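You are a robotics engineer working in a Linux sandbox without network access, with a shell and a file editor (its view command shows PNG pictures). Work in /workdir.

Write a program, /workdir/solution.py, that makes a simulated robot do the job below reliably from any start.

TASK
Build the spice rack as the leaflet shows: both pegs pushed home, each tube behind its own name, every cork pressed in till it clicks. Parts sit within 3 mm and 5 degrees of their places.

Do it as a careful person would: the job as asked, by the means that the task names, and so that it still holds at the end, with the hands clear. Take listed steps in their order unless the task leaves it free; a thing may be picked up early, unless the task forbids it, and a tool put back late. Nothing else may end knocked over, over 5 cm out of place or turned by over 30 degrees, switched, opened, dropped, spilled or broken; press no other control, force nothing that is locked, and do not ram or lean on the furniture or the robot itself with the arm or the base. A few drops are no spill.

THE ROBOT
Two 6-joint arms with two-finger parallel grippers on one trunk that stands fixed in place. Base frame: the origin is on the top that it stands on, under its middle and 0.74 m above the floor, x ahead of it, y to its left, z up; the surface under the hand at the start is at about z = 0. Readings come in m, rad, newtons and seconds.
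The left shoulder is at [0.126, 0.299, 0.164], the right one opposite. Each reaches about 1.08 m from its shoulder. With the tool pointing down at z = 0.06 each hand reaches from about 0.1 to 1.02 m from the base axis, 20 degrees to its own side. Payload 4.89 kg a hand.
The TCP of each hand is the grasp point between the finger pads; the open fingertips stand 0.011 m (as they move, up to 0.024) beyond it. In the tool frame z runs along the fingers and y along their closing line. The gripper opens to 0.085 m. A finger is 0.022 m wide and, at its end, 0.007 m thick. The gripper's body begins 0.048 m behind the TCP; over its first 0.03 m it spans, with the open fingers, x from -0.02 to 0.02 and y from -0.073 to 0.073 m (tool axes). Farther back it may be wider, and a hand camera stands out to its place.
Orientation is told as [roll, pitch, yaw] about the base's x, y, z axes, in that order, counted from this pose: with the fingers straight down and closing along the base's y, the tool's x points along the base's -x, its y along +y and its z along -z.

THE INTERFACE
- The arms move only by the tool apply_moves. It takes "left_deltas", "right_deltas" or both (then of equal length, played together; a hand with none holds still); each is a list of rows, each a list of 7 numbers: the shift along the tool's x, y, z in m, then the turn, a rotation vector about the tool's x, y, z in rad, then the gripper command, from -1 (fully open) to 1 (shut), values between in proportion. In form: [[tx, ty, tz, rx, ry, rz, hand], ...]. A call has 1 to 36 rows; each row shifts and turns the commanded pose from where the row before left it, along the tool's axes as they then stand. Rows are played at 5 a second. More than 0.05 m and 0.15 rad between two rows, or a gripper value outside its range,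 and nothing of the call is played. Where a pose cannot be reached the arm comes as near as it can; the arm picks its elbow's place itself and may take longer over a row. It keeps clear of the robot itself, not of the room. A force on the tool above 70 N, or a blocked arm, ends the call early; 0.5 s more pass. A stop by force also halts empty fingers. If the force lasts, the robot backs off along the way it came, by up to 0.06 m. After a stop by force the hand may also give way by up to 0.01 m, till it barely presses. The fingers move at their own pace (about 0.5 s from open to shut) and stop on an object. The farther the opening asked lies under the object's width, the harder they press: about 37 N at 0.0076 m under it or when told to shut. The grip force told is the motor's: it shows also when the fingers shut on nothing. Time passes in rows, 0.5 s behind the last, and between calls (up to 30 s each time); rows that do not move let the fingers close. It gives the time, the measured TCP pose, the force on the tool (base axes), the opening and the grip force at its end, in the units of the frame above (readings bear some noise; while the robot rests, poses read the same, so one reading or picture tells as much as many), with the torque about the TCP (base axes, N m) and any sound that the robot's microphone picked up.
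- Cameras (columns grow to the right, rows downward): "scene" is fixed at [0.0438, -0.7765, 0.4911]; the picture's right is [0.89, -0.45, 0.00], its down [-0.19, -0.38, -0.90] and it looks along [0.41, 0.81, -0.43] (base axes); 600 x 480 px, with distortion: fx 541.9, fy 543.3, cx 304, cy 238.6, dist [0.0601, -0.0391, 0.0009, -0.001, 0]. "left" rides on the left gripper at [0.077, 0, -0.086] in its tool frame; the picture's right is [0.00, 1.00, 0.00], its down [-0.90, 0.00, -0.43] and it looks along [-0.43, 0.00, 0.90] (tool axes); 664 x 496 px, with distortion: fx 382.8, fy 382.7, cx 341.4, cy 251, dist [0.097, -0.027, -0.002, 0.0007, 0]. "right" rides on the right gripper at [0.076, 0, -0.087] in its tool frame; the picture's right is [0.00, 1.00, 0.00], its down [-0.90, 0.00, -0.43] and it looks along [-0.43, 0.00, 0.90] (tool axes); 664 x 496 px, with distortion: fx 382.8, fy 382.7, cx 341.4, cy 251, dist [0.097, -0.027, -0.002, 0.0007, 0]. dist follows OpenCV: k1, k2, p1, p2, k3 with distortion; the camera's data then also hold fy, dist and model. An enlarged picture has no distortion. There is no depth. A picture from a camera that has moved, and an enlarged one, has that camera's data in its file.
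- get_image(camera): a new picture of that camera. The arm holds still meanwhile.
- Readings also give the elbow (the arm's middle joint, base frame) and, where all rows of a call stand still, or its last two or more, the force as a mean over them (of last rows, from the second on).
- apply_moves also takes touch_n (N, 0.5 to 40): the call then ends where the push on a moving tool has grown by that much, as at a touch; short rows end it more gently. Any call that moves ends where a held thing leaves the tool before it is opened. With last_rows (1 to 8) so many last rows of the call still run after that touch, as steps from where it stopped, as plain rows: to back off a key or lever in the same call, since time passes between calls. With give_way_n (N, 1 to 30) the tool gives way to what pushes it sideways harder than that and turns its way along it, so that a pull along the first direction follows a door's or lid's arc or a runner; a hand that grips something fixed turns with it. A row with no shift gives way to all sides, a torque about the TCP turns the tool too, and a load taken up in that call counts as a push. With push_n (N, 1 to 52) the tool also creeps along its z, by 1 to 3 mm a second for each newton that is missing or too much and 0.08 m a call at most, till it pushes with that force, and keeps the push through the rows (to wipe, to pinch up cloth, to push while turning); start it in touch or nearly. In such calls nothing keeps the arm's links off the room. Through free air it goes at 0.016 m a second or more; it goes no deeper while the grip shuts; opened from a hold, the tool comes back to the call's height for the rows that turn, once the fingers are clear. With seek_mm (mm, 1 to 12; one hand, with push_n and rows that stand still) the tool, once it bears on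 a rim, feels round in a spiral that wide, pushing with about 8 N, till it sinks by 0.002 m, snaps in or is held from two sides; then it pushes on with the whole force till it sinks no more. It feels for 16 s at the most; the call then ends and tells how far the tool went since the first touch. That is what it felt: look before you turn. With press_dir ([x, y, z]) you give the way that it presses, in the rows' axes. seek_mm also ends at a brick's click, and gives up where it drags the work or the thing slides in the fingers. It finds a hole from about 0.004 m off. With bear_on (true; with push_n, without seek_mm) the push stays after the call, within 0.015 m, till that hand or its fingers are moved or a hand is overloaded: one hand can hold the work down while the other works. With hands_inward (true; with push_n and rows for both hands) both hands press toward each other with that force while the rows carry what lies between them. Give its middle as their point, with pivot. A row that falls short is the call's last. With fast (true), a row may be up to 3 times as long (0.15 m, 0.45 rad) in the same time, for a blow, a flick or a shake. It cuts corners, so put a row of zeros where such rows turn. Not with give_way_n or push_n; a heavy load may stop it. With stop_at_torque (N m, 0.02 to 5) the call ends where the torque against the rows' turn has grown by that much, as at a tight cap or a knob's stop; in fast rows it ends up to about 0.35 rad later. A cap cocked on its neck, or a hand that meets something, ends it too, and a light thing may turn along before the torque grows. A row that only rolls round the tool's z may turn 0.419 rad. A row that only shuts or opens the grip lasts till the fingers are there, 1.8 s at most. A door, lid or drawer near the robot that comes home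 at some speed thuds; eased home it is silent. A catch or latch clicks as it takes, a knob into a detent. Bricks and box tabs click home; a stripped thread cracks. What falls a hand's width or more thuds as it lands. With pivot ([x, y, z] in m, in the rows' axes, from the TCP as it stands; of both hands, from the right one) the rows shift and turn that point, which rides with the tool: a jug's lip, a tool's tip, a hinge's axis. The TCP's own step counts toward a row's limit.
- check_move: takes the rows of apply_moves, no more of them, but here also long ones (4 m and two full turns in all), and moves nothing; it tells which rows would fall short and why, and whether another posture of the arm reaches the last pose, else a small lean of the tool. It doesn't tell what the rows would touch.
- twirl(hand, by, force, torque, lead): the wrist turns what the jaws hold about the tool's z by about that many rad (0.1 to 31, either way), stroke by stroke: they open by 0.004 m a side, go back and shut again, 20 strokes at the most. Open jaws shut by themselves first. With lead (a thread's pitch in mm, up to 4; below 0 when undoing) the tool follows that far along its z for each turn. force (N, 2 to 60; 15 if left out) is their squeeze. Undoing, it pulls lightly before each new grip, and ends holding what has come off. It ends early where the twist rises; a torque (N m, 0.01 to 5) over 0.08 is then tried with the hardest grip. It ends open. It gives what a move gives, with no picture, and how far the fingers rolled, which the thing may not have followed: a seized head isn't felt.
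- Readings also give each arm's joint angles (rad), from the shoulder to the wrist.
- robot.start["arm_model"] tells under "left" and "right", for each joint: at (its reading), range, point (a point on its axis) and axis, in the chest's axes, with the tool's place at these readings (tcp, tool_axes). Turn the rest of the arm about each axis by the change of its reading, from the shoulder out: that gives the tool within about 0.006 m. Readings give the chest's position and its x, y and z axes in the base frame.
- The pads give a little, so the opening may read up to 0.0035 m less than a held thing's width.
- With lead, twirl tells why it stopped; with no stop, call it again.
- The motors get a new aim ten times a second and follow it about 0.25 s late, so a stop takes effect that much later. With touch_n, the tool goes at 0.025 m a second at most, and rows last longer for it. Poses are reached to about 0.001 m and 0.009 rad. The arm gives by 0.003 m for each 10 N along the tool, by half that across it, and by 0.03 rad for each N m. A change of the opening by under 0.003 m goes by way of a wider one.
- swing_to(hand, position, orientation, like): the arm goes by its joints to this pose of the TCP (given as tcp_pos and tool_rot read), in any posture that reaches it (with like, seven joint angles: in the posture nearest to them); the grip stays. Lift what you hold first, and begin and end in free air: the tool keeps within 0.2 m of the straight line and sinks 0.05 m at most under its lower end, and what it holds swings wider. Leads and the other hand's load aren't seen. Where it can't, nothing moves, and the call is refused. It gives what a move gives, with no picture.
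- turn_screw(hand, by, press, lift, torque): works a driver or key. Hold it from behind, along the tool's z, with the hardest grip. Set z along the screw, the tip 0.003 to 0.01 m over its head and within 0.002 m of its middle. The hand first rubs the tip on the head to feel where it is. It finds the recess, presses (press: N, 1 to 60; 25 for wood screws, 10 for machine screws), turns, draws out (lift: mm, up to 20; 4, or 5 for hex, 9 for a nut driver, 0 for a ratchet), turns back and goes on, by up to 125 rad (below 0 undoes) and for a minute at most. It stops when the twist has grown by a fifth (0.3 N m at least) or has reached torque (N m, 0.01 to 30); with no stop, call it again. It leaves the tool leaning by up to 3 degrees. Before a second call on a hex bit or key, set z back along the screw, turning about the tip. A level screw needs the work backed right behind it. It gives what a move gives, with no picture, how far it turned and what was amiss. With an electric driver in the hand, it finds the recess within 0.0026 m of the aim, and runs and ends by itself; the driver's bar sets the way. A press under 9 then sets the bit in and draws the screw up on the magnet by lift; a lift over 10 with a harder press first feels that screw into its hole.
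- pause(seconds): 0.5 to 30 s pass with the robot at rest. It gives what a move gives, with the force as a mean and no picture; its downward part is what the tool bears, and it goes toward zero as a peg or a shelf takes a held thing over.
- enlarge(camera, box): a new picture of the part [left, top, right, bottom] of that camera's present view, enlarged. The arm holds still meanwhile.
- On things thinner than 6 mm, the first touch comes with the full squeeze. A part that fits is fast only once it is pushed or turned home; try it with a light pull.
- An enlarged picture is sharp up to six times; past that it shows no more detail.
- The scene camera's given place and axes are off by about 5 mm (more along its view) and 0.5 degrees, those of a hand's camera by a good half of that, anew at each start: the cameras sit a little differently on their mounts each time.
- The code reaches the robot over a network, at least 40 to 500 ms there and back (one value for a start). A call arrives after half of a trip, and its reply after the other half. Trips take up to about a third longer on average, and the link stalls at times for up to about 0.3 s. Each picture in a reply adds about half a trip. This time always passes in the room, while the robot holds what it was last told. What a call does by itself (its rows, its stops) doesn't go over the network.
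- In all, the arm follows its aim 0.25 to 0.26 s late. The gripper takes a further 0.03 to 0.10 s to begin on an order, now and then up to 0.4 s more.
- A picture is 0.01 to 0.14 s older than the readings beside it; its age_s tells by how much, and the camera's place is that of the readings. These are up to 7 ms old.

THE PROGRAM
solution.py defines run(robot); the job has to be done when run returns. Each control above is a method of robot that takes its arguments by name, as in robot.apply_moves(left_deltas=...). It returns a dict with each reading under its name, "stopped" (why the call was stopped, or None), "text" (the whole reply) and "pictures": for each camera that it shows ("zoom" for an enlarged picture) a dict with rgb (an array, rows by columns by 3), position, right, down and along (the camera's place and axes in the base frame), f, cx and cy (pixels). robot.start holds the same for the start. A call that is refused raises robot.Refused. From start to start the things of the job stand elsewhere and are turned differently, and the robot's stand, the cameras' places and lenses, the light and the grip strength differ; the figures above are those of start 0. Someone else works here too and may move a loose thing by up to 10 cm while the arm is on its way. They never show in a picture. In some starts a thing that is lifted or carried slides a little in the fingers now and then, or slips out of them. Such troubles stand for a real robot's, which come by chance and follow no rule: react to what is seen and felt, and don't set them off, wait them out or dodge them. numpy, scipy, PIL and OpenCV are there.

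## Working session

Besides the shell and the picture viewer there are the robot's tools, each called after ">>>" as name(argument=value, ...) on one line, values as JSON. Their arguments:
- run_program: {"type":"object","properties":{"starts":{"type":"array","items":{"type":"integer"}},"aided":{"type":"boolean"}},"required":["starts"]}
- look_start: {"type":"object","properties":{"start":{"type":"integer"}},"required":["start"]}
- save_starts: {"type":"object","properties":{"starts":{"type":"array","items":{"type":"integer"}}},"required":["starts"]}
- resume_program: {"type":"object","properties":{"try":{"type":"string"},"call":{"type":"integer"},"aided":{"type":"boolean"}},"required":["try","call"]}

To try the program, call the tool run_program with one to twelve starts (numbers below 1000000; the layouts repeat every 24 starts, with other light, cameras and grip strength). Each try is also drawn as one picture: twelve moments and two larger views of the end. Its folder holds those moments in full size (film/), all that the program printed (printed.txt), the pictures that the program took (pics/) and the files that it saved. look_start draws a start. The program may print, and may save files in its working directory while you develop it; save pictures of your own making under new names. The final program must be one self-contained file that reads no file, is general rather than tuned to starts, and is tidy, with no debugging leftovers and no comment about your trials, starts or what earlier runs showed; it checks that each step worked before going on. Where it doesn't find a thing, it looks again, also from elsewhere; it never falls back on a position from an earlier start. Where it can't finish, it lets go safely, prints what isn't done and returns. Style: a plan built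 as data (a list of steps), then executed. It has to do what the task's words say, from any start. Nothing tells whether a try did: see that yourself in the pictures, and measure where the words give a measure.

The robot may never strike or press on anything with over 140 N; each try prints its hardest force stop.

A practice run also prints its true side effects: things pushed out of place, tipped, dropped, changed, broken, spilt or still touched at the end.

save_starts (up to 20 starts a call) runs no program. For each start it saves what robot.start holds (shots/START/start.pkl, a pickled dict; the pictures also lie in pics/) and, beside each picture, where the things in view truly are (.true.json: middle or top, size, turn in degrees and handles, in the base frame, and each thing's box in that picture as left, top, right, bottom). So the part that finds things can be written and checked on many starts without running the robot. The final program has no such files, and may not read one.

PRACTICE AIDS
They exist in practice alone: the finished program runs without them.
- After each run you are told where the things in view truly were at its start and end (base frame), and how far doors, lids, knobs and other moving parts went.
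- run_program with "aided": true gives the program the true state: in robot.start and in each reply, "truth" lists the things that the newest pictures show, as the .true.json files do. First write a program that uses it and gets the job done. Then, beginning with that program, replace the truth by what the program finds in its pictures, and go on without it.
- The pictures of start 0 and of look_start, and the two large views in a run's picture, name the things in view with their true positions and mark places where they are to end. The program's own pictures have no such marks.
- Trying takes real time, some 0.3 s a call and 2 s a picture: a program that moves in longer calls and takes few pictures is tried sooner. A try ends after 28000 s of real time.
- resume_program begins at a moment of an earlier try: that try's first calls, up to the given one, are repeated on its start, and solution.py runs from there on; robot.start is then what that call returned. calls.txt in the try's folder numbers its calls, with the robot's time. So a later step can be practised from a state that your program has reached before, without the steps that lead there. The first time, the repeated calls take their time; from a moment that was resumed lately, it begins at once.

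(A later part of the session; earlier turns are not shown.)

>>> run_program(starts=[0])

```text
start 0: the program ran to its end; ended at 400 s after 198 calls; force stops 2, the hardest at 85 N; side effects: none; picture: runs/017_start0/film.png
truly, at the start (base frame, m): slate plinth middle [0.29, 0.102, 0.012], turned -89.0 degrees; oak upright middle [0.318, -0.203, 0.051], turned 105.0 degrees; walnut peg middle [0.472, 0.208, 0.008], turned 157.0 degrees; oak upright middle [0.305, -0.389, 0.051], turned -29.0 degrees; walnut peg middle [0.459, -0.06, 0.008], turned -107.0 degrees; oak rail middle [0.38, 0.086, 0.007], turned -91.0 degrees; red pepper tube middle [0.376, 0.415, 0.073], turned -84.0 degrees; oregano tube middle [0.431, 0.447, 0.073], turned -84.0 degrees; turmeric tube middle [0.371, 0.469, 0.073], turned -84.0 degrees; cajun tube middle [0.426, 0.501, 0.073], turned -84.0 degrees; garlic tube middle [0.365, 0.522, 0.073], turned -84.0 degrees; cayenne tube middle [0.381, 0.361, 0.073], turned -84.0 degrees; curry tube middle [0.436, 0.394, 0.073], turned -84.0 degrees; cork stopper middle [0.438, 0.11, 0.013], turned 73.0 degrees; cork stopper middle [0.531, -0.232, 0.013], turned 41.0 degrees; cork stopper middle [0.31, -0.273, 0.013], turned -142.0 degrees
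truly, at the end (base frame, m): slate plinth middle [0.28, 0.103, 0.012], turned -85.0 degrees; oak upright middle [0.462, 0.181, 0.034], turned -29.0 degrees; oak upright middle [0.159, 0.296, 0.022], turned -17.0 degrees; walnut peg middle [0.459, -0.062, 0.008], turned -108.0 degrees; oak rail middle [0.334, 0.277, 0.033], turned 151.0 degrees; red pepper tube middle [0.376, 0.415, 0.073], turned -84.0 degrees; oregano tube middle [0.431, 0.447, 0.073], turned -84.0 degrees; turmeric tube middle [0.371, 0.469, 0.073], turned -84.0 degrees; cajun tube middle [0.426, 0.501, 0.073], turned -84.0 degrees; garlic tube middle [0.365, 0.522, 0.073], turned -84.0 degrees; cayenne tube middle [0.381, 0.361, 0.073], turned -84.0 degrees; curry tube middle [0.436, 0.394, 0.073], turned -84.0 degrees; cork stopper middle [0.438, 0.11, 0.013], turned 73.0 degrees; cork stopper middle [0.531, -0.232, 0.013], turned 41.0 degrees; cork stopper middle [0.31, -0.273, 0.013], turned -142.0 degrees; cork stopper middle [0.111, -0.295, 0.013], turned -1.0 degrees
upright 2: stopped 24 mm short of its seat
upright 2: stopped 14 mm short of its seat
peg 1: stopped 9 mm short of its seat
peg 1: the rack is not where it was
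peg 1: the peg slipped out of the fingers
Stopped: stopped in row 1 (left hand): the held thing left the tool; the commanded pose is now the measured one
Not done: peg 1, peg 2, tube 1, tube 2, tube 3, tube 4, tube 5, tube 6, tube 7, cork 1, cork 2, cork 3, cork 4, cork 5, cork 6, cork 7
real 489s cpu 32s calls 163 pics 35
```

```bash
cd /workdir; ls; ls runs/017_start0; cat runs/017_start0/log.txt | head -200
```

```text
dev
pics
runs
shots
solution.py
src
start0
calls.txt
film
film.png
log.txt
pics
printed.txt
rec.pkl
solution.py
   fit take_stock leaflet v[4, 5, 6, 7, 8, 9, 10, 11, 0, 1, 2, 3, 12, 13, 14, 15] s=0.86 d(tool)=[ 0.1 -0.   0.  -0.  -0.   0.3]
   fit follow_rack plinth v[4, 5, 6, 7, 8, 9, 10, 11, 0, 1, 2, 3, 12, 13, 14, 15] s=0.82 d(tool)=[-0.8 -0.5 -0.   0.   0.  -1.6]
stock {'plinth': 1, 'leaflet': 1, 'rail': 1, 'block': 1, 'holder': 1, 'tube': 7, 'upright': 2, 'peg': 2, 'cork': 7} [  20. -496.] [746. 690.]
== upright 1 call 37 t=88
pick upright  at [ 317.8 -203.4   56.9] left cost 0.1 lean 0 call 37
   fit pick upright v[16] s=0.83 d(tool)=[ 0.5  1.3  0.   0.  -0.  -0.9]
   call 45 t=121 left pick F=[ 0.3  0.5 -0.1] gap=0.0341
   call 52 t=131 left pick F=[ 0.   0.  -0.3] gap=0.0182
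   fit measure_hold upright v[17] s=0.78 d(tool)=[ 0.8  0.4 -0.6 -0.  -3.4  0. ]
   fit follow_rack plinth v[17] s=0.82 d(tool)=[0.2 0.3 0.  0.  0.  1.1]
   call 58 t=143 left lead_in F=[-0.4  0.5  0.2] gap=0.0182 stopped in row 8 (left hand): the force on the tool changed by as much as was asked; the commanded pose now lies on the row's line, as far along as th
   short 0.6
   fit follow_rack plinth v[18] s=0.87 d(tool)=[ 0.2  0.1  0.   0.   0.  -0.1]
   fit confirm upright v[18] s=0.77 d(tool)=[ 0.3  0.3 -1.4 -0.6 -3.8 -0. ]
== upright 2 call 61 t=146
pick upright  at [ 305.1 -389.5   56.9] right cost 0.7 lean 0 call 61
   fit pick upright v[19] s=0.86 d(tool)=[-0.5  0.2 -0.   0.  -0.  -1.4]
   call 70 t=168 right pick F=[1.  0.1 0. ] gap=0.034
   call 77 t=178 right pick F=[0.5 1.1 0.1] gap=0.0181
   fit measure_hold upright v[20] s=0.46 d(tool)=[  0.3  -0.1   3.   -0.  -32.9  -0. ]
   fit follow_rack plinth v[20] s=0.88 d(tool)=[-1.  -1.1 -0.  -0.   0.   0.8]
   call 81 t=187 right aim F=[ 6.8 -2.5 44.9] gap=0.0181
   call 82 t=188 right lead_in F=[-0.8 -2.2  4.7] gap=0.0181 stops so far: 1, the hardest at 74 N stopped in row 2 (right hand): the force on the tool passed its limit at 74 N (the readings are from after the stop); the commanded pose is now the me
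   call 83 t=190 right lead_in F=[ 4.4 -4.  34.8] gap=0.0181 stops so far: 1, the hardest at 74 N
   call 84 t=191 right lead_in F=[ 8.8 -7.5 63.2] gap=0.0181 stops so far: 1, the hardest at 74 N
   call 85 t=192 right lead_in F=[ 0.  -2.5  5.6] gap=0.0181 stops so far: 2, the hardest at 85 N stopped in row 2 (right hand): the force on the tool passed its limit at 85 N (the readings are from after the stop); the commanded pose is now the me
   call 86 t=194 right lead_in F=[-0.4 -0.9  0.9] gap=0.0181 stops so far: 2, the hardest at 85 N stopped in row 7 (right hand): the force on the tool changed by as much as was asked; the commanded pose now lies on the row's line, as far along as t
   short 24.5
!! upright 2: stopped 24 mm short of its seat
   call 87 t=196 right put_in F=[ 2.2  0.7 10.8] gap=0.0181 stops so far: 2, the hardest at 85 N
   call 88 t=198 right put_in F=[-0.7 -1.3 -0.1] gap=0.0181 stops so far: 2, the hardest at 85 N
   fit measure_hold upright v[21] s=0.56 d(tool)=[  1.2  -0.4   9.4   0.  -39.2  -0. ]
   fit follow_rack plinth v[21] s=0.88 d(tool)=[ 0.   0.1  0.  -0.   0.   0.4]
   call 90 t=200 right lead_in F=[-0.3  0.3 -0.6] gap=0.0181 stops so far: 2, the hardest at 85 N
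   call 91 t=202 right aim F=[ 0.2 -2.5 18.6] gap=0.0181 stops so far: 2, the hardest at 85 N
   call 92 t=203 right lead_in F=[ 6.4 -1.8 28.2] gap=0.0181 stops so far: 2, the hardest at 85 N
   call 93 t=205 right lead_in F=[ 6.8 -0.5 28.6] gap=0.0181 stops so far: 2, the hardest at 85 N
   call 94 t=206 right lead_in F=[ 8.2 -0.2 30.8] gap=0.0181 stops so far: 2, the hardest at 85 N
   call 95 t=207 right lead_in F=[ 7.9 -0.8 32.3] gap=0.0181 stops so far: 2, the hardest at 85 N
   call 96 t=209 right lead_in F=[ 0.9 -1.4  2.9] gap=0.0181 stops so far: 2, the hardest at 85 N stopped in row 4 (right hand): the force on the tool changed by as much as was asked; the commanded pose now lies on the row's line, as far along as t
   short 13.8
!! upright 2: stopped 14 mm short of its seat
   call 97 t=210 right put_in F=[-0.3 -0.5 -0.1] gap=0.0181 stops so far: 2, the hardest at 85 N
   call 98 t=213 right put_in F=[ 0.  -0.5 -0.6] gap=0.0181 stops so far: 2, the hardest at 85 N
   fit measure_hold upright v[22] s=0.78 d(tool)=[ -2.2  -0.2   1.5   0.  138.7   0. ]
   fit follow_rack plinth v[22] s=0.87 d(tool)=[-0.1 -0.3 -0.   0.   0.  -0. ]
   call 100 t=216 right lead_in F=[-0.5  0.2  1. ] gap=0.0181 stops so far: 2, the hardest at 85 N
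   call 101 t=217 right aim F=[-0.4  1.  -0.5] gap=0.0181 stops so far: 2, the hardest at 85 N
   call 102 t=218 right lead_in F=[ 0.7 -0.7 -1.1] gap=0.0181 stops so far: 2, the hardest at 85 N
   call 103 t=220 right lead_in F=[ 0.  -0.2 -0.4] gap=0.0181 stops so far: 2, the hardest at 85 N
   call 104 t=221 right lead_in F=[0.2 0.2 0.2] gap=0.0181 stops so far: 2, the hardest at 85 N
   call 105 t=222 right lead_in F=[-1.  -1.2 -0.4] gap=0.0181 stops so far: 2, the hardest at 85 N
   call 106 t=225 right lead_in F=[1.  0.1 0.3] gap=0.0181 stops so far: 2, the hardest at 85 N stopped in row 8 (right hand): the force on the tool changed by as much as was asked; the commanded pose now lies on the row's line, as far along as t
   short 0.1
   call 107 t=226 right let_go F=[-0.6 -0.3 -1.3] gap=0.0336 stops so far: 2, the hardest at 85 N
   call 108 t=228 right let_go F=[0.4 0.4 0.2] gap=0.0336 stops so far: 2, the hardest at 85 N
   fit follow_rack plinth v[23] s=0.89 d(tool)=[-0.1  0.1  0.   0.   0.   0.7]
   fit confirm upright v[23] s=0.80 d(tool)=[ 0.5 -0.3 -0.9  1.6 -2.9 -0.1]
== rail call 109 t=228
pick rail  at [380.2  86.5   7. ] right cost 0.4 lean 0 call 109
   call 110 t=234 right pick F=[ 0.3 -0.1  0.7] gap=0.06 stops so far: 2, the hardest at 85 N
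   fit pick rail v[24] s=0.94 d(tool)=[ 0.6 -0.2 -0.   0.   0.  -0.3]
   call 112 t=236 right aim F=[ 0.1 -0.9  0.7] gap=0.06 stops so far: 2, the hardest at 85 N
   call 113 t=237 right pick F=[-0.8  0.1  0.5] gap=0.06 stops so far: 2, the hardest at 85 N
   call 114 t=238 right pick F=[0.  0.2 0.1] gap=0.06 stops so far: 2, the hardest at 85 N
   call 115 t=240 right pick F=[-0.1  0.5  0. ] gap=0.06 stops so far: 2, the hardest at 85 N
   call 116 t=241 right pick F=[ 0.2 -0.4 -0.2] gap=0.06 stops so far: 2, the hardest at 85 N
   call 117 t=244 right pick F=[-0.3  0.1 -0.1] gap=0.06 stops so far: 2, the hardest at 85 N
   call 118 t=246 right aim F=[0.6 0.1 0.1] gap=0.06 stops so far: 2, the hardest at 85 N
   call 119 t=247 right pick F=[0.2 0.3 0.1] gap=0.06 stops so far: 2, the hardest at 85 N
   call 120 t=248 right pick F=[-0.1  0.1 -0.3] gap=0.06 stops so far: 2, the hardest at 85 N
   call 121 t=249 right pick F=[-1.   0.2  0.1] gap=0.06 stops so far: 2, the hardest at 85 N
   call 122 t=250 right pick F=[-0.2 -0.4  0.1] gap=0.06 stops so far: 2, the hardest at 85 N
   call 123 t=252 right pick F=[-0.9  0.8  1.1] gap=0.044 stops so far: 2, the hardest at 85 N
   call 124 t=254 right pick F=[ 0.4 -0.2 -0.8] gap=0.044 stops so far: 2, the hardest at 85 N
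   call 125 t=257 right put_in F=[-1.1 -0.5 -1.2] gap=0.044 stops so far: 2, the hardest at 85 N
   fit measure_hold rail v[25] s=0.81 d(tool)=[-0.2 -0.   0.   0.   3.2 -0. ]
   fit follow_rack plinth v[25] s=0.87 d(tool)=[ 0.   0.7  0.   0.   0.  -0.4]
   call 127 t=260 right lead_in F=[-0.4 -0.2 -0.5] gap=0.044 stops so far: 2, the hardest at 85 N
   call 128 t=261 right aim F=[ 0.2  0.5 -1.9] gap=0.044 stops so far: 2, the hardest at 85 N
   call 129 t=262 right lead_in F=[-0.5 -0.8 -1.6] gap=0.044 stops so far: 2, the hardest at 85 N
   call 130 t=264 right lead_in F=[-0.1 -0.1 -1.1] gap=0.044 stops so far: 2, the hardest at 85 N
   call 131 t=265 right lead_in F=[-1.   0.1 -0.4] gap=0.044 stops so far: 2, the hardest at 85 N
   call 132 t=266 right lead_in F=[ 1.1  0.1 -1.5] gap=0.044 stops so far: 2, the hardest at 85 N
   call 133 t=270 right lead_in F=[ 0.1 -1.6  2. ] gap=0.044 stops so far: 2, the hardest at 85 N
   short -0.0
   call 134 t=272 right let_go F=[ 0.1 -0.1  0.1] gap=0.0599 stops so far: 2, the hardest at 85 N
   call 135 t=273 right let_go F=[ 0.4 -0.4  0. ] gap=0.0599 stops so far: 2, the hardest at 85 N
   fit follow_rack rail v[26] s=0.86 d(tool)=[-0.1 -0.8 -0.   0.  -0.   3.7]
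   fit confirm rail v[26] s=0.86 d(tool)=[-0.1  0.   0.2  3.2  0.7 -0. ]
== peg 1 call 136 t=273
pick peg  at [473.1 212.7   8. ] right cost 0.6 lean 0 call 136
   call 137 t=277 right pick F=[ 0.5  0.1 -0.6] gap=0.0319 stops so far: 2, the hardest at 85 N
   fit pick peg v[27] s=0.74 d(tool)=[ 0.7 -1.4  0.  -0.   0.   1.4]
   call 139 t=279 right aim F=[ 0.8 -0.6 -0.3] gap=0.0319 stops so far: 2, the hardest at 85 N
   call 140 t=280 right pick F=[ 0.8 -0.3  0. ] gap=0.0319 stops so far: 2, the hardest at 85 N
   call 141 t=282 right pick F=[-0.2  0.1 -0.2] gap=0.0319 stops so far: 2, the hardest at 85 N
   call 142 t=283 right pick F=[0.5 0.4 1.3] gap=0.0319 stops so far: 2, the hardest at 85 N
   call 143 t=284 right pick F=[ 0.3  0.7 -0.4] gap=0.0319 stops so far: 2, the hardest at 85 N
   call 144 t=287 right pick F=[-0.4  0.3  0.1] gap=0.0319 stops so far: 2, the hardest at 85 N
   call 145 t=289 right aim F=[-0.2 -0.5 -0.5] gap=0.0319 stops so far: 2, the hardest at 85 N
   call 146 t=290 right pick F=[-0.2 -0.6 -0.3] gap=0.0319 stops so far: 2, the hardest at 85 N
   call 147 t=291 right pick F=[-0.3 -0.1 -0.4] gap=0.0319 stops so far: 2, the hardest at 85 N
   call 148 t=293 right pick F=[ 0.2 -0.5 -0.6] gap=0.016 stops so far: 2, the hardest at 85 N
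   call 149 t=295 right pick F=[-0.9  0.5  0.1] gap=0.016 stops so far: 2, the hardest at 85 N
   call 150 t=300 right put_in F=[-1.1 -0.5  0. ] gap=0.016 stops so far: 2, the hardest at 85 N
   fit measure_hold peg v[28] s=0.70 d(tool)=[-2.1  0.6  2.3 -0.  23.1 -0. ]
   fit follow_rack rail v[28] s=0.77 d(tool)=[ 0.2  0.3 -0.  -0.  -0.  -3.4]
   fit measure_seat upright v[28] s=0.74 d(tool)=[-0.6 -0.5  0.   2.  -2.3 -0. ]
   call 152 t=303 right lead_in F=[-0.4  0.2  0. ] gap=0.016 stops so far: 2, the hardest at 85 N
   call 153 t=305 right aim F=[-0.1 -0.2  0.1] gap=0.016 stops so far: 2, the hardest at 85 N
   call 154 t=306 right lead_in F=[-0.5 -0.2 -0.4] gap=0.016 stops so far: 2, the hardest at 85 N
   call 155 t=307 right lead_in F=[-0.2  0.6 -0.5] gap=0.016 stops so far: 2, the hardest at 85 N
   call 156 t=308 right lead_in F=[-0.3 -0.9  0.2] gap=0.016 stops so far: 2, the hardest at 85 N
   call 157 t=310 right lead_in F=[-0.2  0.   0. ] gap=0.016 stops so far: 2, the hardest at 85 N
   call 158 t=314 right lead_in F=[-1.9  0.1  0. ] gap=0.016 stops so far: 2, the hardest at 85 N stopped in row 16 (right hand): the force on the tool changed by as much as was asked; the commanded pose now lies on the row's line, as far along as 
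   short 8.9
!! peg 1: stopped 9 mm short of its seat
   call 159 t=315 right put_in F=[ 4.9 -0.6 -2. ] gap=0.016 stops so far: 2, the hardest at 85 N
   call 160 t=318 right put_in F=[ 0.   0.  -1.5] gap=0.016 stops so far: 2, the hardest at 85 N
   fit measure_hold peg v[29] s=0.47 d(tool)=[-0.9  0.1  1.3  0.  12.2  0. ]
   fit follow_rack rail v[29] s=0.23 d(tool)=[  2.8  -5.3  -0.1  -0.5  -0.  -15.8]
!! peg 1: the rack is not where it was
   call 162 t=324 right set_down F=[-0.2  4.9 13.9] gap=0.016 stops so far: 2, the hardest at 85 N
   fit measure_hold peg v[30] s=0.55 d(tool)=[-0.7 -0.3 -0.4 -0.  47.  -0. ]
   call 164 t=326 right lead_in F=[-0.7  4.4 15. ] gap=0.016 stops so far: 2, the hardest at 85 N
   call 165 t=328 right aim F=[1.  1.4 3.6] gap=0.016 stops so far: 2, the hardest at 85 N
   call 166 t=329 right lead_in F=[ 0.4  0.1 -0.1] gap=0.016 stops so far: 2, the hardest at 85 N
   call 167 t=330 right lead_in F=[-0.3 -0.1 -0.7] gap=0.016 stops so far: 2, the hardest at 85 N
   call 168 t=331 right lead_in F=[-0.5 -0.9  0.1] gap=0.016 stops so far: 2, the hardest at 85 N
   call 169 t=333 right lead_in F=[-0.2  0.4 -0.2] gap=0.016 stops so far: 2, the hardest at 85 N
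   call 170 t=334 right lead_in F=[ 0.6  0.4 -0.2] gap=0.016 stops so far: 2, the hardest at 85 N stopped in row 5 (right hand): the force on the tool changed by as much as was asked; the commanded pose now lies on the row's line, as far along as t
   short 19.1
   call 171 t=336 right let_go F=[1.1 0.3 0.7] gap=0.0314 stops so far: 2, the hardest at 85 N
   call 172 t=338 right let_go F=[-0.3  0.4 -0.4] gap=0.0314 stops so far: 2, the hardest at 85 N
   call 173 t=340 right build F=[-0.3  0.2 -0.6] gap=0.0314 stops so far: 2, the hardest at 85 N
   call 174 t=345 right park F=[ 0.1 -0.3 -0.6] gap=0.0314 stops so far: 2, the hardest at 85 N
   call 175 t=349 left look_from F=[ 0.  -0.3 -0.1] gap=0.034 stops so far: 2, the hardest at 85 N
   call 177 t=353 left look_from F=[-0.5 -0.1 -0.7] gap=0.034 stops so far: 2, the hardest at 85 N
   call 179 t=357 left look_from F=[-0.6 -0.1 -0.3] gap=0.034 stops so far: 2, the hardest at 85 N
   fit take_stock block v[31, 32, 33] s=0.91 d(tool)=[ 0.1  0.6  0.  -1.  -0.   3.8]
   fit take_stock holder v[31, 32, 33] s=0.84 d(tool)=[-0.5  0.7 -0.1 -1.6 -0.   6.4]
   fit take_stock tube v[31, 32, 33] s=0.73 d(tool)=[-1.8  0.4 -0.5  0.   0.   0. ]
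   fit take_stock tube v[31, 32, 33] s=0.79 d(tool)=[-0.8 -0.  -0.2  0.   0.   0. ]
   fit take_stock tube v[31, 32, 33] s=0.67 d(tool)=[-0.8 -0.1 -0.2  0.   0.   0. ]
   fit take_stock peg v[31, 32, 33] s=0.71 d(tool)=[-0.3 -0.  -0.1  1.9  0.  -7.4]
   fit take_stock peg v[31, 32, 33] s=0.11 d(tool)=[ 1.8 -1.2  0.4 -9.6 -0.1 37.7]
   fit take_stock cork v[31, 32, 33] s=0.81 d(tool)=[-0.1  0.3 -0.   0.   0.   0. ]
   fit take_stock cork v[31, 32, 33] s=0.83 d(tool)=[-0.5 -0.4 -0.1  0.   0.   0. ]
   fit take_stock cork v[31, 32, 33] s=0.67 d(tool)=[-0.1  1.2 -0.   0.   0.   0. ]
   fit take_stock cork v[31, 32, 33] s=0.03 d(tool)=[ 1.7 -0.1  0.4  0.   0.   0. ]
   fit take_stock cork v[31, 32, 33] s=0.77 d(tool)=[-1.1  1.7 -0.3  0.   0.   0. ]
   fit follow_rack rail v[31, 32, 33] s=0.09 d(tool)=[ -2.3   6.1  -0.6   4.1   0.  -16.2]
stock {'plinth': 1, 'leaflet': 1, 'rail': 1, 'block': 1, 'holder': 1, 'tube': 7, 'upright': 2, 'peg': 1, 'cork': 6} [  20. -496.] [746. 690.]
pick peg  at [454.4 -57.8   8. ] left cost 0.8 lean 0 call 180
   call 181 t=367 left pick F=[ 0.2 -0.8 -1.1] gap=0.0322 stops so far: 2, the hardest at 85 N
   call 182 t=372 left pick F=[-0.1 -0.6  0.9] gap=0.0322 stops so far: 2, the hardest at 85 N
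   fit pick peg v[34] s=0.72 d(tool)=[-0.3  0.2  0.  -0.  -0.  -5.2]
   call 184 t=374 left aim F=[-0.4  0.  -0.6] gap=0.0322 stops so far: 2, the hardest at 85 N
   call 185 t=375 left pick F=[0.4 0.9 0.7] gap=0.0322 stops so far: 2, the hardest at 85 N
   call 186 t=376 left pick F=[ 0.   0.3 -0.4] gap=0.0322 stops so far: 2, the hardest at 85 N
   call 187 t=378 left pick F=[0.4 0.4 0.6] gap=0.0322 stops so far: 2, the hardest at 85 N
   call 188 t=379 left pick F=[ 0.1 -0.2 -0.1] gap=0.0322 stops so far: 2, the hardest at 85 N
   call 189 t=382 left pick F=[ 0.1 -0.3 -0.4] gap=0.0322 stops so far: 2, the hardest at 85 N
   call 190 t=384 left aim F=[ 0.4 -1.   0.1] gap=0.0322 stops so far: 2, the hardest at 85 N
   call 191 t=385 left pick F=[-0.4  0.6 -0.2] gap=0.0322 stops so far: 2, the hardest at 85 N
   call 192 t=386 left pick F=[ 0.5  0.6 -0.7] gap=0.0322 stops so far: 2, the hardest at 85 N
   call 193 t=387 left pick F=[ 0.1  0.2 -0.4] gap=0.0322 stops so far: 2, the hardest at 85 N
   call 194 t=389 left pick F=[-0.1  0.5 -0.5] gap=0.0322 stops so far: 2, the hardest at 85 N
   call 195 t=390 left pick F=[-0.5  0.3 -0.2] gap=0.0158 stops so far: 2, the hardest at 85 N
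   call 196 t=392 left pick F=[-0.4  0.4  0.3] gap=0.0001 stops so far: 2, the hardest at 85 N
!! peg 1: the peg slipped out of the fingers
   call 197 t=393 left build F=[-0.6 -0.5  0.2] gap=0.0001 stops so far: 2, the hardest at 85 N stopped in row 1 (left hand): the held thing left the tool; the commanded pose is now the measured one
!! Stopped: stopped in row 1 (left hand): the held thing left the tool; the commanded pose is now the measured one
   call 198 t=400 left park F=[0.8 0.4 0.3] gap=0.0001 stops so far: 2, the hardest at 85 N
!! Not done: peg 1, peg 2, tube 1, tube 2, tube 3, tube 4, tube 5, tube 6, tube 7, cork 1, cork 2, cork 3, cork 4, cork 5, cork 6, cork 7
```

```bash
cd /workdir; cat src/a_geom.py src/b_world.py
```

```text
"""Builds the spice rack of the leaflet with two arms and their hand cameras.

The table is surveyed, the hand cameras are calibrated on the plinth, and then the steps of
PLAN are carried out. Each step measures its part anew, plans its moves against a model of
the table, and is checked by touch and by sight before the next one begins.
Lengths are in metres; a pose is a 4 x 4 matrix in the base frame.
"""
from collections import Counter
from contextlib import suppress
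from dataclasses import dataclass, field
from functools import cache, cached_property
from itertools import product

import cv2
import numpy as np
from scipy.ndimage import gaussian_filter1d
from scipy.optimize import linear_sum_assignment
from scipy.spatial.distance import cdist
from scipy.spatial.transform import Rotation

MM = 0.001
HANDS = ("right", "left")


class Trouble(Exception):
    """A step did not go as meant; it may be tried again."""


# ---------------------------------------------------------------- poses

def pose(position=(0, 0, 0), rotation=None):
    T = np.eye(4)
    T[:3, 3] = position
    if rotation is not None:
        T[:3, :3] = rotation
    return T


def turn(vector):
    return Rotation.from_rotvec(vector).as_matrix()


def flat(x=0.0, y=0.0, z=0.0, yaw=0.0):
    return pose((x, y, z), turn((0, 0, yaw)))


def nudged(T, step):
    """T shifted by step[:3] and turned about its own origin by step[3:], in base axes."""
    return pose(T[:3, 3] + step[:3], turn(step[3:]) @ T[:3, :3])


def shifted(T, shift):
    return pose(T[:3, 3] + shift, T[:3, :3])


def raised(T, height):
    return shifted(T, (0, 0, height))


def difference(A, B):
    """The step that nudges pose B into pose A."""
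    return np.r_[A[:3, 3] - B[:3, 3], Rotation.from_matrix(A[:3, :3] @ B[:3, :3].T).as_rotvec()]


def place(T, points):
    return np.asarray(points) @ T[:3, :3].T + T[:3, 3]


def heading(T):
    return np.arctan2(T[1, 0], T[0, 0])


def norm(v):
    return np.linalg.norm(v, axis=-1)


inv = np.linalg.inv
UP = np.array([0.0, 0.0, 1.0])
DOWN = pose(rotation=np.diag([-1.0, 1.0, -1.0]))


# ---------------------------------------------------------------- the robot's own shape

SHOULDER = np.array([0.06, -0.42, 0.164])
MIRROR = {"right": np.ones(3), "left": np.array([1.0, -1.0, 1.0])}
JOINT_LOW = np.array([-2.9, -1.6, 0.3, -1.1, 0.5, -2.98])
JOINT_HIGH = np.array([2.9, 1.9, 2.8, 4.7, 2.65, 2.98])
PARKED = np.array([1.4, -0.15, 0.6, 0.45, np.pi / 2, 1.4])
OPEN = 0.085


def forward(hand, q):
    """Tool poses for rows of joint angles, and the links as (from, to, radius, spheres)."""
    q1, q2, q3, q4, q5, q6 = np.atleast_2d(q).T[:, :, None]
    out = np.hstack([np.cos(q1), np.sin(q1), 0 * q1])
    side = np.cross(UP, out)
    upper = np.sin(q2) * out + np.cos(q2) * UP
    fore = np.sin(q2 + q3) * out + np.cos(q2 + q3) * UP
    wrist = np.cos(q2 + q3 - q4) * out - np.sin(q2 + q3 - q4) * UP
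    z = np.cross(side, wrist) * np.sin(q5) + side * np.cos(q5)
    x = -wrist * np.cos(q6) - np.cross(z, wrist) * np.sin(q6)
    base = SHOULDER + 0 * out
    elbow = base + 0.425 * upper + 0.007 * side
    first = elbow + 0.392 * fore
    second = first + 0.127 * side
    third = second + 0.1 * wrist
    links = [(base + 0.038 * side, base + 0.158 * side, 0.062, 4),
             (base + 0.138 * side + 0.05 * upper, base + 0.138 * side + 0.4 * upper, 0.052, 9),
             (elbow + 0.02 * side, elbow + 0.14 * side, 0.056, 4),
             (elbow + 0.04 * fore, first, 0.041, 10),
             (first - 0.02 * side, second, 0.042, 5),
             (second + 0.04 * wrist, third + 0.01 * wrist, 0.042, 3),
             (third - 0.02 * z, third + 0.06 * z, 0.042, 3)]
    m = MIRROR[hand]
    T = np.tile(np.eye(4), (len(q1), 1, 1))
    T[:, :3, :3] = np.stack([x, np.cross(z, x), z], axis=2) * m * m[:, None]
    T[:, :3, 3] = (third + 0.242 * z) * m
    return T, [(a * m, b * m, radius, count) for a, b, radius, count in links]


def inverse(hand, poses):
    """Joint angles, elbow up, for tool poses; a row is NaN where the arm does not reach."""
    T, m = np.reshape(poses, (-1, 4, 4)), MIRROR[hand]
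    x, z = T[:, :3, 0] * m, T[:, :3, 2] * m
    d = T[:, :3, 3] * m - 0.242 * z - SHOULDER
    with np.errstate(invalid="ignore"):
        q1 = np.arctan2(d[:, 1], d[:, 0]) - np.arcsin(0.134 / np.hypot(d[:, 0], d[:, 1]))
        out = np.stack([np.cos(q1), np.sin(q1), 0 * q1], axis=1)
        pitch = np.arctan2(-(z * out).sum(1), -z[:, 2])
        wrist = np.cos(pitch)[:, None] * out - np.sin(pitch)[:, None] * UP
        d = d - 0.1 * wrist
        far, high = (d * out).sum(1), d[:, 2]
        q3 = np.arccos((far ** 2 + high ** 2 - 0.425 ** 2 - 0.392 ** 2) / (2 * 0.425 * 0.392))
        q2 = np.arctan2(far, high) - np.arctan2(0.392 * np.sin(q3), 0.425 + 0.392 * np.cos(q3))
        q5 = np.arccos((z * np.cross(UP, out)).sum(1))
    q6 = np.arctan2(-(x * np.cross(z, wrist)).sum(1), -(x * wrist).sum(1))
    return np.stack([q1, q2, q3, q2 + q3 - pitch, q5, q6], axis=1)


def fingertip(gap):
    """How far the fingertips stand beyond the TCP at this opening."""
    return 0.024 - 0.0572 * (1 - np.sqrt(1 - ((gap / 2 - 0.005) / 0.0572) ** 2))


def gripper_spheres(gap):
    """Rows of x, y, z and radius in the tool frame: body, camera and fingers."""
    half, tip = gap / 2 / MM, fingertip(gap) / MM
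    balls = [(0, 0, -150, 42), (0, 0, -120, 43), (0, 0, -88, 41), (-38, 0, -100, 24),
             (50, 0, -118, 24), (81, 0, -98, 32)]
    for s in (-1, 1):
        balls += [(0, s * 48, -72, 22), (0, s * (34 + half / 2), -52, 18)]
        for x in (-7, 0, 7):
            balls += [(x, s * (half + 4), tip - back, 4.3) for back in (4, 11, 18, 25)]
        for x in (-6, 6):
            balls += [(x, s * (half + 8), tip - 33, 8), (x, s * (half + 17), tip - 49, 13)]
    return np.array(balls) * MM


def arm_spheres(hand, q, riders):
    """Centres (poses, spheres, 3) and radii of the arm's links, then of what rides on the tool."""
    T, links = forward(hand, q)
    centres = [np.linspace(a, b, count, axis=1) for a, b, _, count in links]
    radii = [np.full(count, radius) for _, _, radius, count in links]
    centres.append(np.einsum("nij,kj->nki", T[:, :3, :3], riders[:, :3]) + T[:, None, :3, 3])
    return np.concatenate(centres, axis=1), np.concatenate(radii + [riders[:, 3]])


def column(start, end, radius, count):
    return np.c_[np.linspace(start, end, count), np.full(count, radius)]


UPPER_ARM, FOREARM, WRIST, LINKS = 13, 17, 27, 38
TRUNK = np.vstack([column((0, 0, 0.08), (-0.13, 0, 0.9), 0.026, 30),
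                   column((-0.07, 0, 0.05), (0.02, 0, 0.05), 0.05, 4),
                   column((0, 0, 0.01), (-0.12, 0, 0.93), 0.055, 2)])
FEET = {hand: column((0.06, -0.42 * m[1], 0.02), (0.06, -0.42 * m[1], 0.185), 0.064, 6)
        for hand, m in MIRROR.items()}


# ---------------------------------------------------------------- the things on the table

def solid(centre, half, radius=0.0):
    """An upright box in mm, grown sideways by radius: a cylinder if it has no width."""
    return np.r_[centre, half, radius] * MM


def segment(a, b):
    """Rows of point and direction along a straight edge given in mm."""
    a, b = np.array(a, float), np.array(b, float)
    length = norm(b - a)
    count = int(np.clip(length / 2.5, 3, 50))
    along = np.tile((b - a) / length, (count, 1))
    return np.c_[(a + along * np.linspace(1.5, length - 1.5, count)[:, None]) * MM, along]


def rectangle(centre, half):
    """The edges of a rectangle whose half size is 0 along one axis."""
    u, v = np.diag(half)[np.nonzero(half)]
    corners = np.array(centre) + [-u - v, u - v, u + v, v - u]
    return np.vstack([segment(corners[i - 1], corners[i]) for i in range(4)])


def circle(centre, radius):
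    angle = np.linspace(0, 2 * np.pi, 24, endpoint=False)
    out = np.c_[np.cos(angle), np.sin(angle), 0 * angle]
    return np.c_[(centre + radius * out) * MM, np.cross(UP, out)]


POCKETS = np.arange(-120, 121, 40)
ROW, ENDS = 10.5, (-158, 158)
PATCHES = [((x, -14.5, 24), (17.2, 6.5, 0)) for x in POCKETS]
SOLIDS = {
    "plinth": [solid((0, 0, 12), (180, 42.5, 12))],
    "rail": [solid((0, 0, 7), (180, 22, 7))],
    "upright": [solid((0, 0, 7), (9, 15, 7)), solid((0, 0, 40), (9, 22, 26)),
                solid((0, 0, 81.5), (9, 12, 15.5)), solid((0, 0, 99), (6.35, 9.25, 2))],
    "peg": [solid((0, -20, 0), (8, 12, 8)), solid((0, 12, 0), (4, 20, 4))],
    "tube": [solid((0, 0, 65), (0, 0, 65), 12.3)],
    "cork": [solid((0, 0, 18.5), (0, 0, 6.5), 13.15), solid((0, 0, 6), (0, 0, 6), 9.5)],
    "holder": [solid((0, 0, 14), (104.5, 52, 14))],
    "block": [solid((0, 0, 11), (65, 35, 11))],
    "leaflet": [solid((0, 150, -0.5), (210, 150, 0.5))],
}
MARKS = {
    "plinth": [rectangle(*patch) for patch in PATCHES] + [circle((x, ROW, 24), 13.25) for x in POCKETS],
    "rail": [circle((x, 0, 14), 13.45) for x in POCKETS] + [rectangle((x, 0, 14), (9.6, 12.5, 0)) for x in ENDS],
    "upright": [rectangle((0, y, 84.5), (4.5, 0, 4.5)) for y in (-12, 12)],
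    "tube": [circle((0, 0, z), 12.3) for z in (22, 59, 97.5, 107.5)],
    "block": [rectangle((x, 0, 22), (10, 16, 0)) for x in (-35, 35)],
}
LOAD_SPHERES = {
    "rail": np.vstack([column((-168, y, 7), (168, y, 7), 14, 18) for y in (-11, 11)]) * MM,
    "upright": np.vstack([column((0, y, 10), (0, y, 60), 14, 4) for y in (-11, 11)]) * MM,
    "peg": column((0, -24, 0), (0, 26, 0), 10, 5) * MM,
    "tube": column((0, 0, 10), (0, 0, 100), 14, 7) * MM,
    "cork": column((0, 0, 10), (0, 0, 16), 14, 2) * MM,
}


@dataclass(eq=False)
class Thing:
    kind: str
    T: np.ndarray
    name: str = ""
    built: bool = False
    failures: Counter = field(default_factory=Counter)  # by hand

    @property
    def middle(self):
        return place(self.T, np.mean(SOLIDS[self.kind], axis=0)[:3])


@cache
def fixed_edges(kind):
    """The edges of a kind's solids, but for those where two solids join, and its marks."""
    rows = list(MARKS.get(kind, []))
    for s in SOLIDS[kind]:
        centre, half, radius = s[:3] / MM, s[3:6] / MM, s[6] / MM
        ends = [centre - half * UP, centre + half * UP]
        if radius:
            edges = [circle(end, radius) for end in ends]
        else:
            corners = half * [(1, 1, 0), (1, -1, 0), (-1, 1, 0), (-1, -1, 0)]
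            edges = [rectangle(end, half * [1, 1, 0]) for end in ends]
            edges += [segment(ends[0] + c, ends[1] + c) for c in corners if half[2] > 2]
        edges = np.vstack(edges)
        rows.append(edges[distance_from([o for o in SOLIDS[kind] if o is not s], edges[:, :3]) > 0.1 * MM])
    return np.vstack(rows)


def outline(kind, eye):
    """Rows of point and direction along all edges of a kind, as seen from eye in its frame."""
    rows = [fixed_edges(kind)]
    for _, _, z, _, _, half, radius in np.array(SOLIDS[kind]) / MM:
        if 0 < radius < norm(eye[:2]) / MM:
            for side in (-1, 1):
                angle = np.arctan2(eye[1], eye[0]) + side * np.arccos(radius * MM / norm(eye[:2]))
                x, y = radius * np.cos(angle), radius * np.sin(angle)
                rows.append(segment((x, y, z - half), (x, y, z + half)))
    return np.vstack(rows)


def distance_from(solids, points):
    nearest = np.full(points.shape[:-1], 1.0)
    for s in solids:
        d = np.abs(points - s[:3]) - s[3:6]
        aside = np.hypot(np.maximum(d[..., 0], 0), np.maximum(d[..., 1], 0)) - s[6]
        nearest = np.minimum(nearest, np.hypot(np.maximum(aside, 0), np.maximum(d[..., 2], 0)))
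    return nearest


def distance_to(things, points):
    """Distance from each point to the nearest of the things."""
    nearest = np.full(points.shape[:-1], 1.0)
    for thing in things:
        local = (points - thing.T[:3, 3]) @ thing.T[:3, :3]
        nearest = np.minimum(nearest, distance_from(SOLIDS[thing.kind], local))
    return nearest


def sphere_gaps(centres, radii, others):
    d = cdist(centres.reshape(-1, 3), others[:, :3]) - others[:, 3]
    return d.min(axis=1).reshape(centres.shape[:-1]) - radii


WALL_MARGIN = np.array([0.05, 0.01])  # a window frame and sill stand out of the front wall


class Table:
    """What is known to stand on the table, and how much room it leaves an arm."""

    def __init__(self):
        self.things = []
        self.last_seen = None  # where a thing that is missed now was last
        self.low, self.high = np.array([0.02, -0.6]), np.array([0.74, 0.59])

    def all(self, kind):
        return [t for t in self.things if t.kind == kind]

    def named(self, name):
        return next((t for t in self.things if t.name == name), None)

    @property
    def anchor(self):
        """The part of the rack by which its place is best measured."""
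        return self.named("rail") or self.named("plinth")

    def move_rack(self, part, T):
        """Moves all that is built as one body, so that this part of it comes to pose T."""
        change = T @ inv(part.T)
        for thing in self.things:
            if thing.built:
                thing.T = change @ thing.T

    def forget(self, thing):
        self.things.remove(thing)
        self.last_seen = thing.middle

    def room(self, hand, q, riders, other_arm, ignore=()):
        """Per pose and sphere: the distance to the things, and the room to spare to the robot."""
        lawful = ((q > JOINT_LOW) & (q < JOINT_HIGH)).all(axis=1)
        centres, radii = arm_spheres(hand, np.where(lawful[:, None], q, PARKED), riders)
        things = distance_to([t for t in self.things if t not in ignore], centres)
        walls = (self.high - WALL_MARGIN - centres[..., :2]).min(axis=2)
        things = np.minimum(np.minimum(things, walls), centres[..., 2]) - radii
        robot = np.minimum(sphere_gaps(centres, radii, TRUNK) - 0.005,
                           sphere_gaps(centres, radii, other_arm) - 0.024)
        own = norm(centres[:, WRIST:, None] - centres[:, None, :UPPER_ARM]) - radii[:UPPER_ARM]
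        own = np.minimum(own.min(axis=2), sphere_gaps(centres[:, WRIST:], 0, FEET[hand]))
        robot[:, WRIST:] = np.minimum(robot[:, WRIST:], own - radii[WRIST:] - 0.028)
        robot[~lawful] = -1.0
        return things, robot
```

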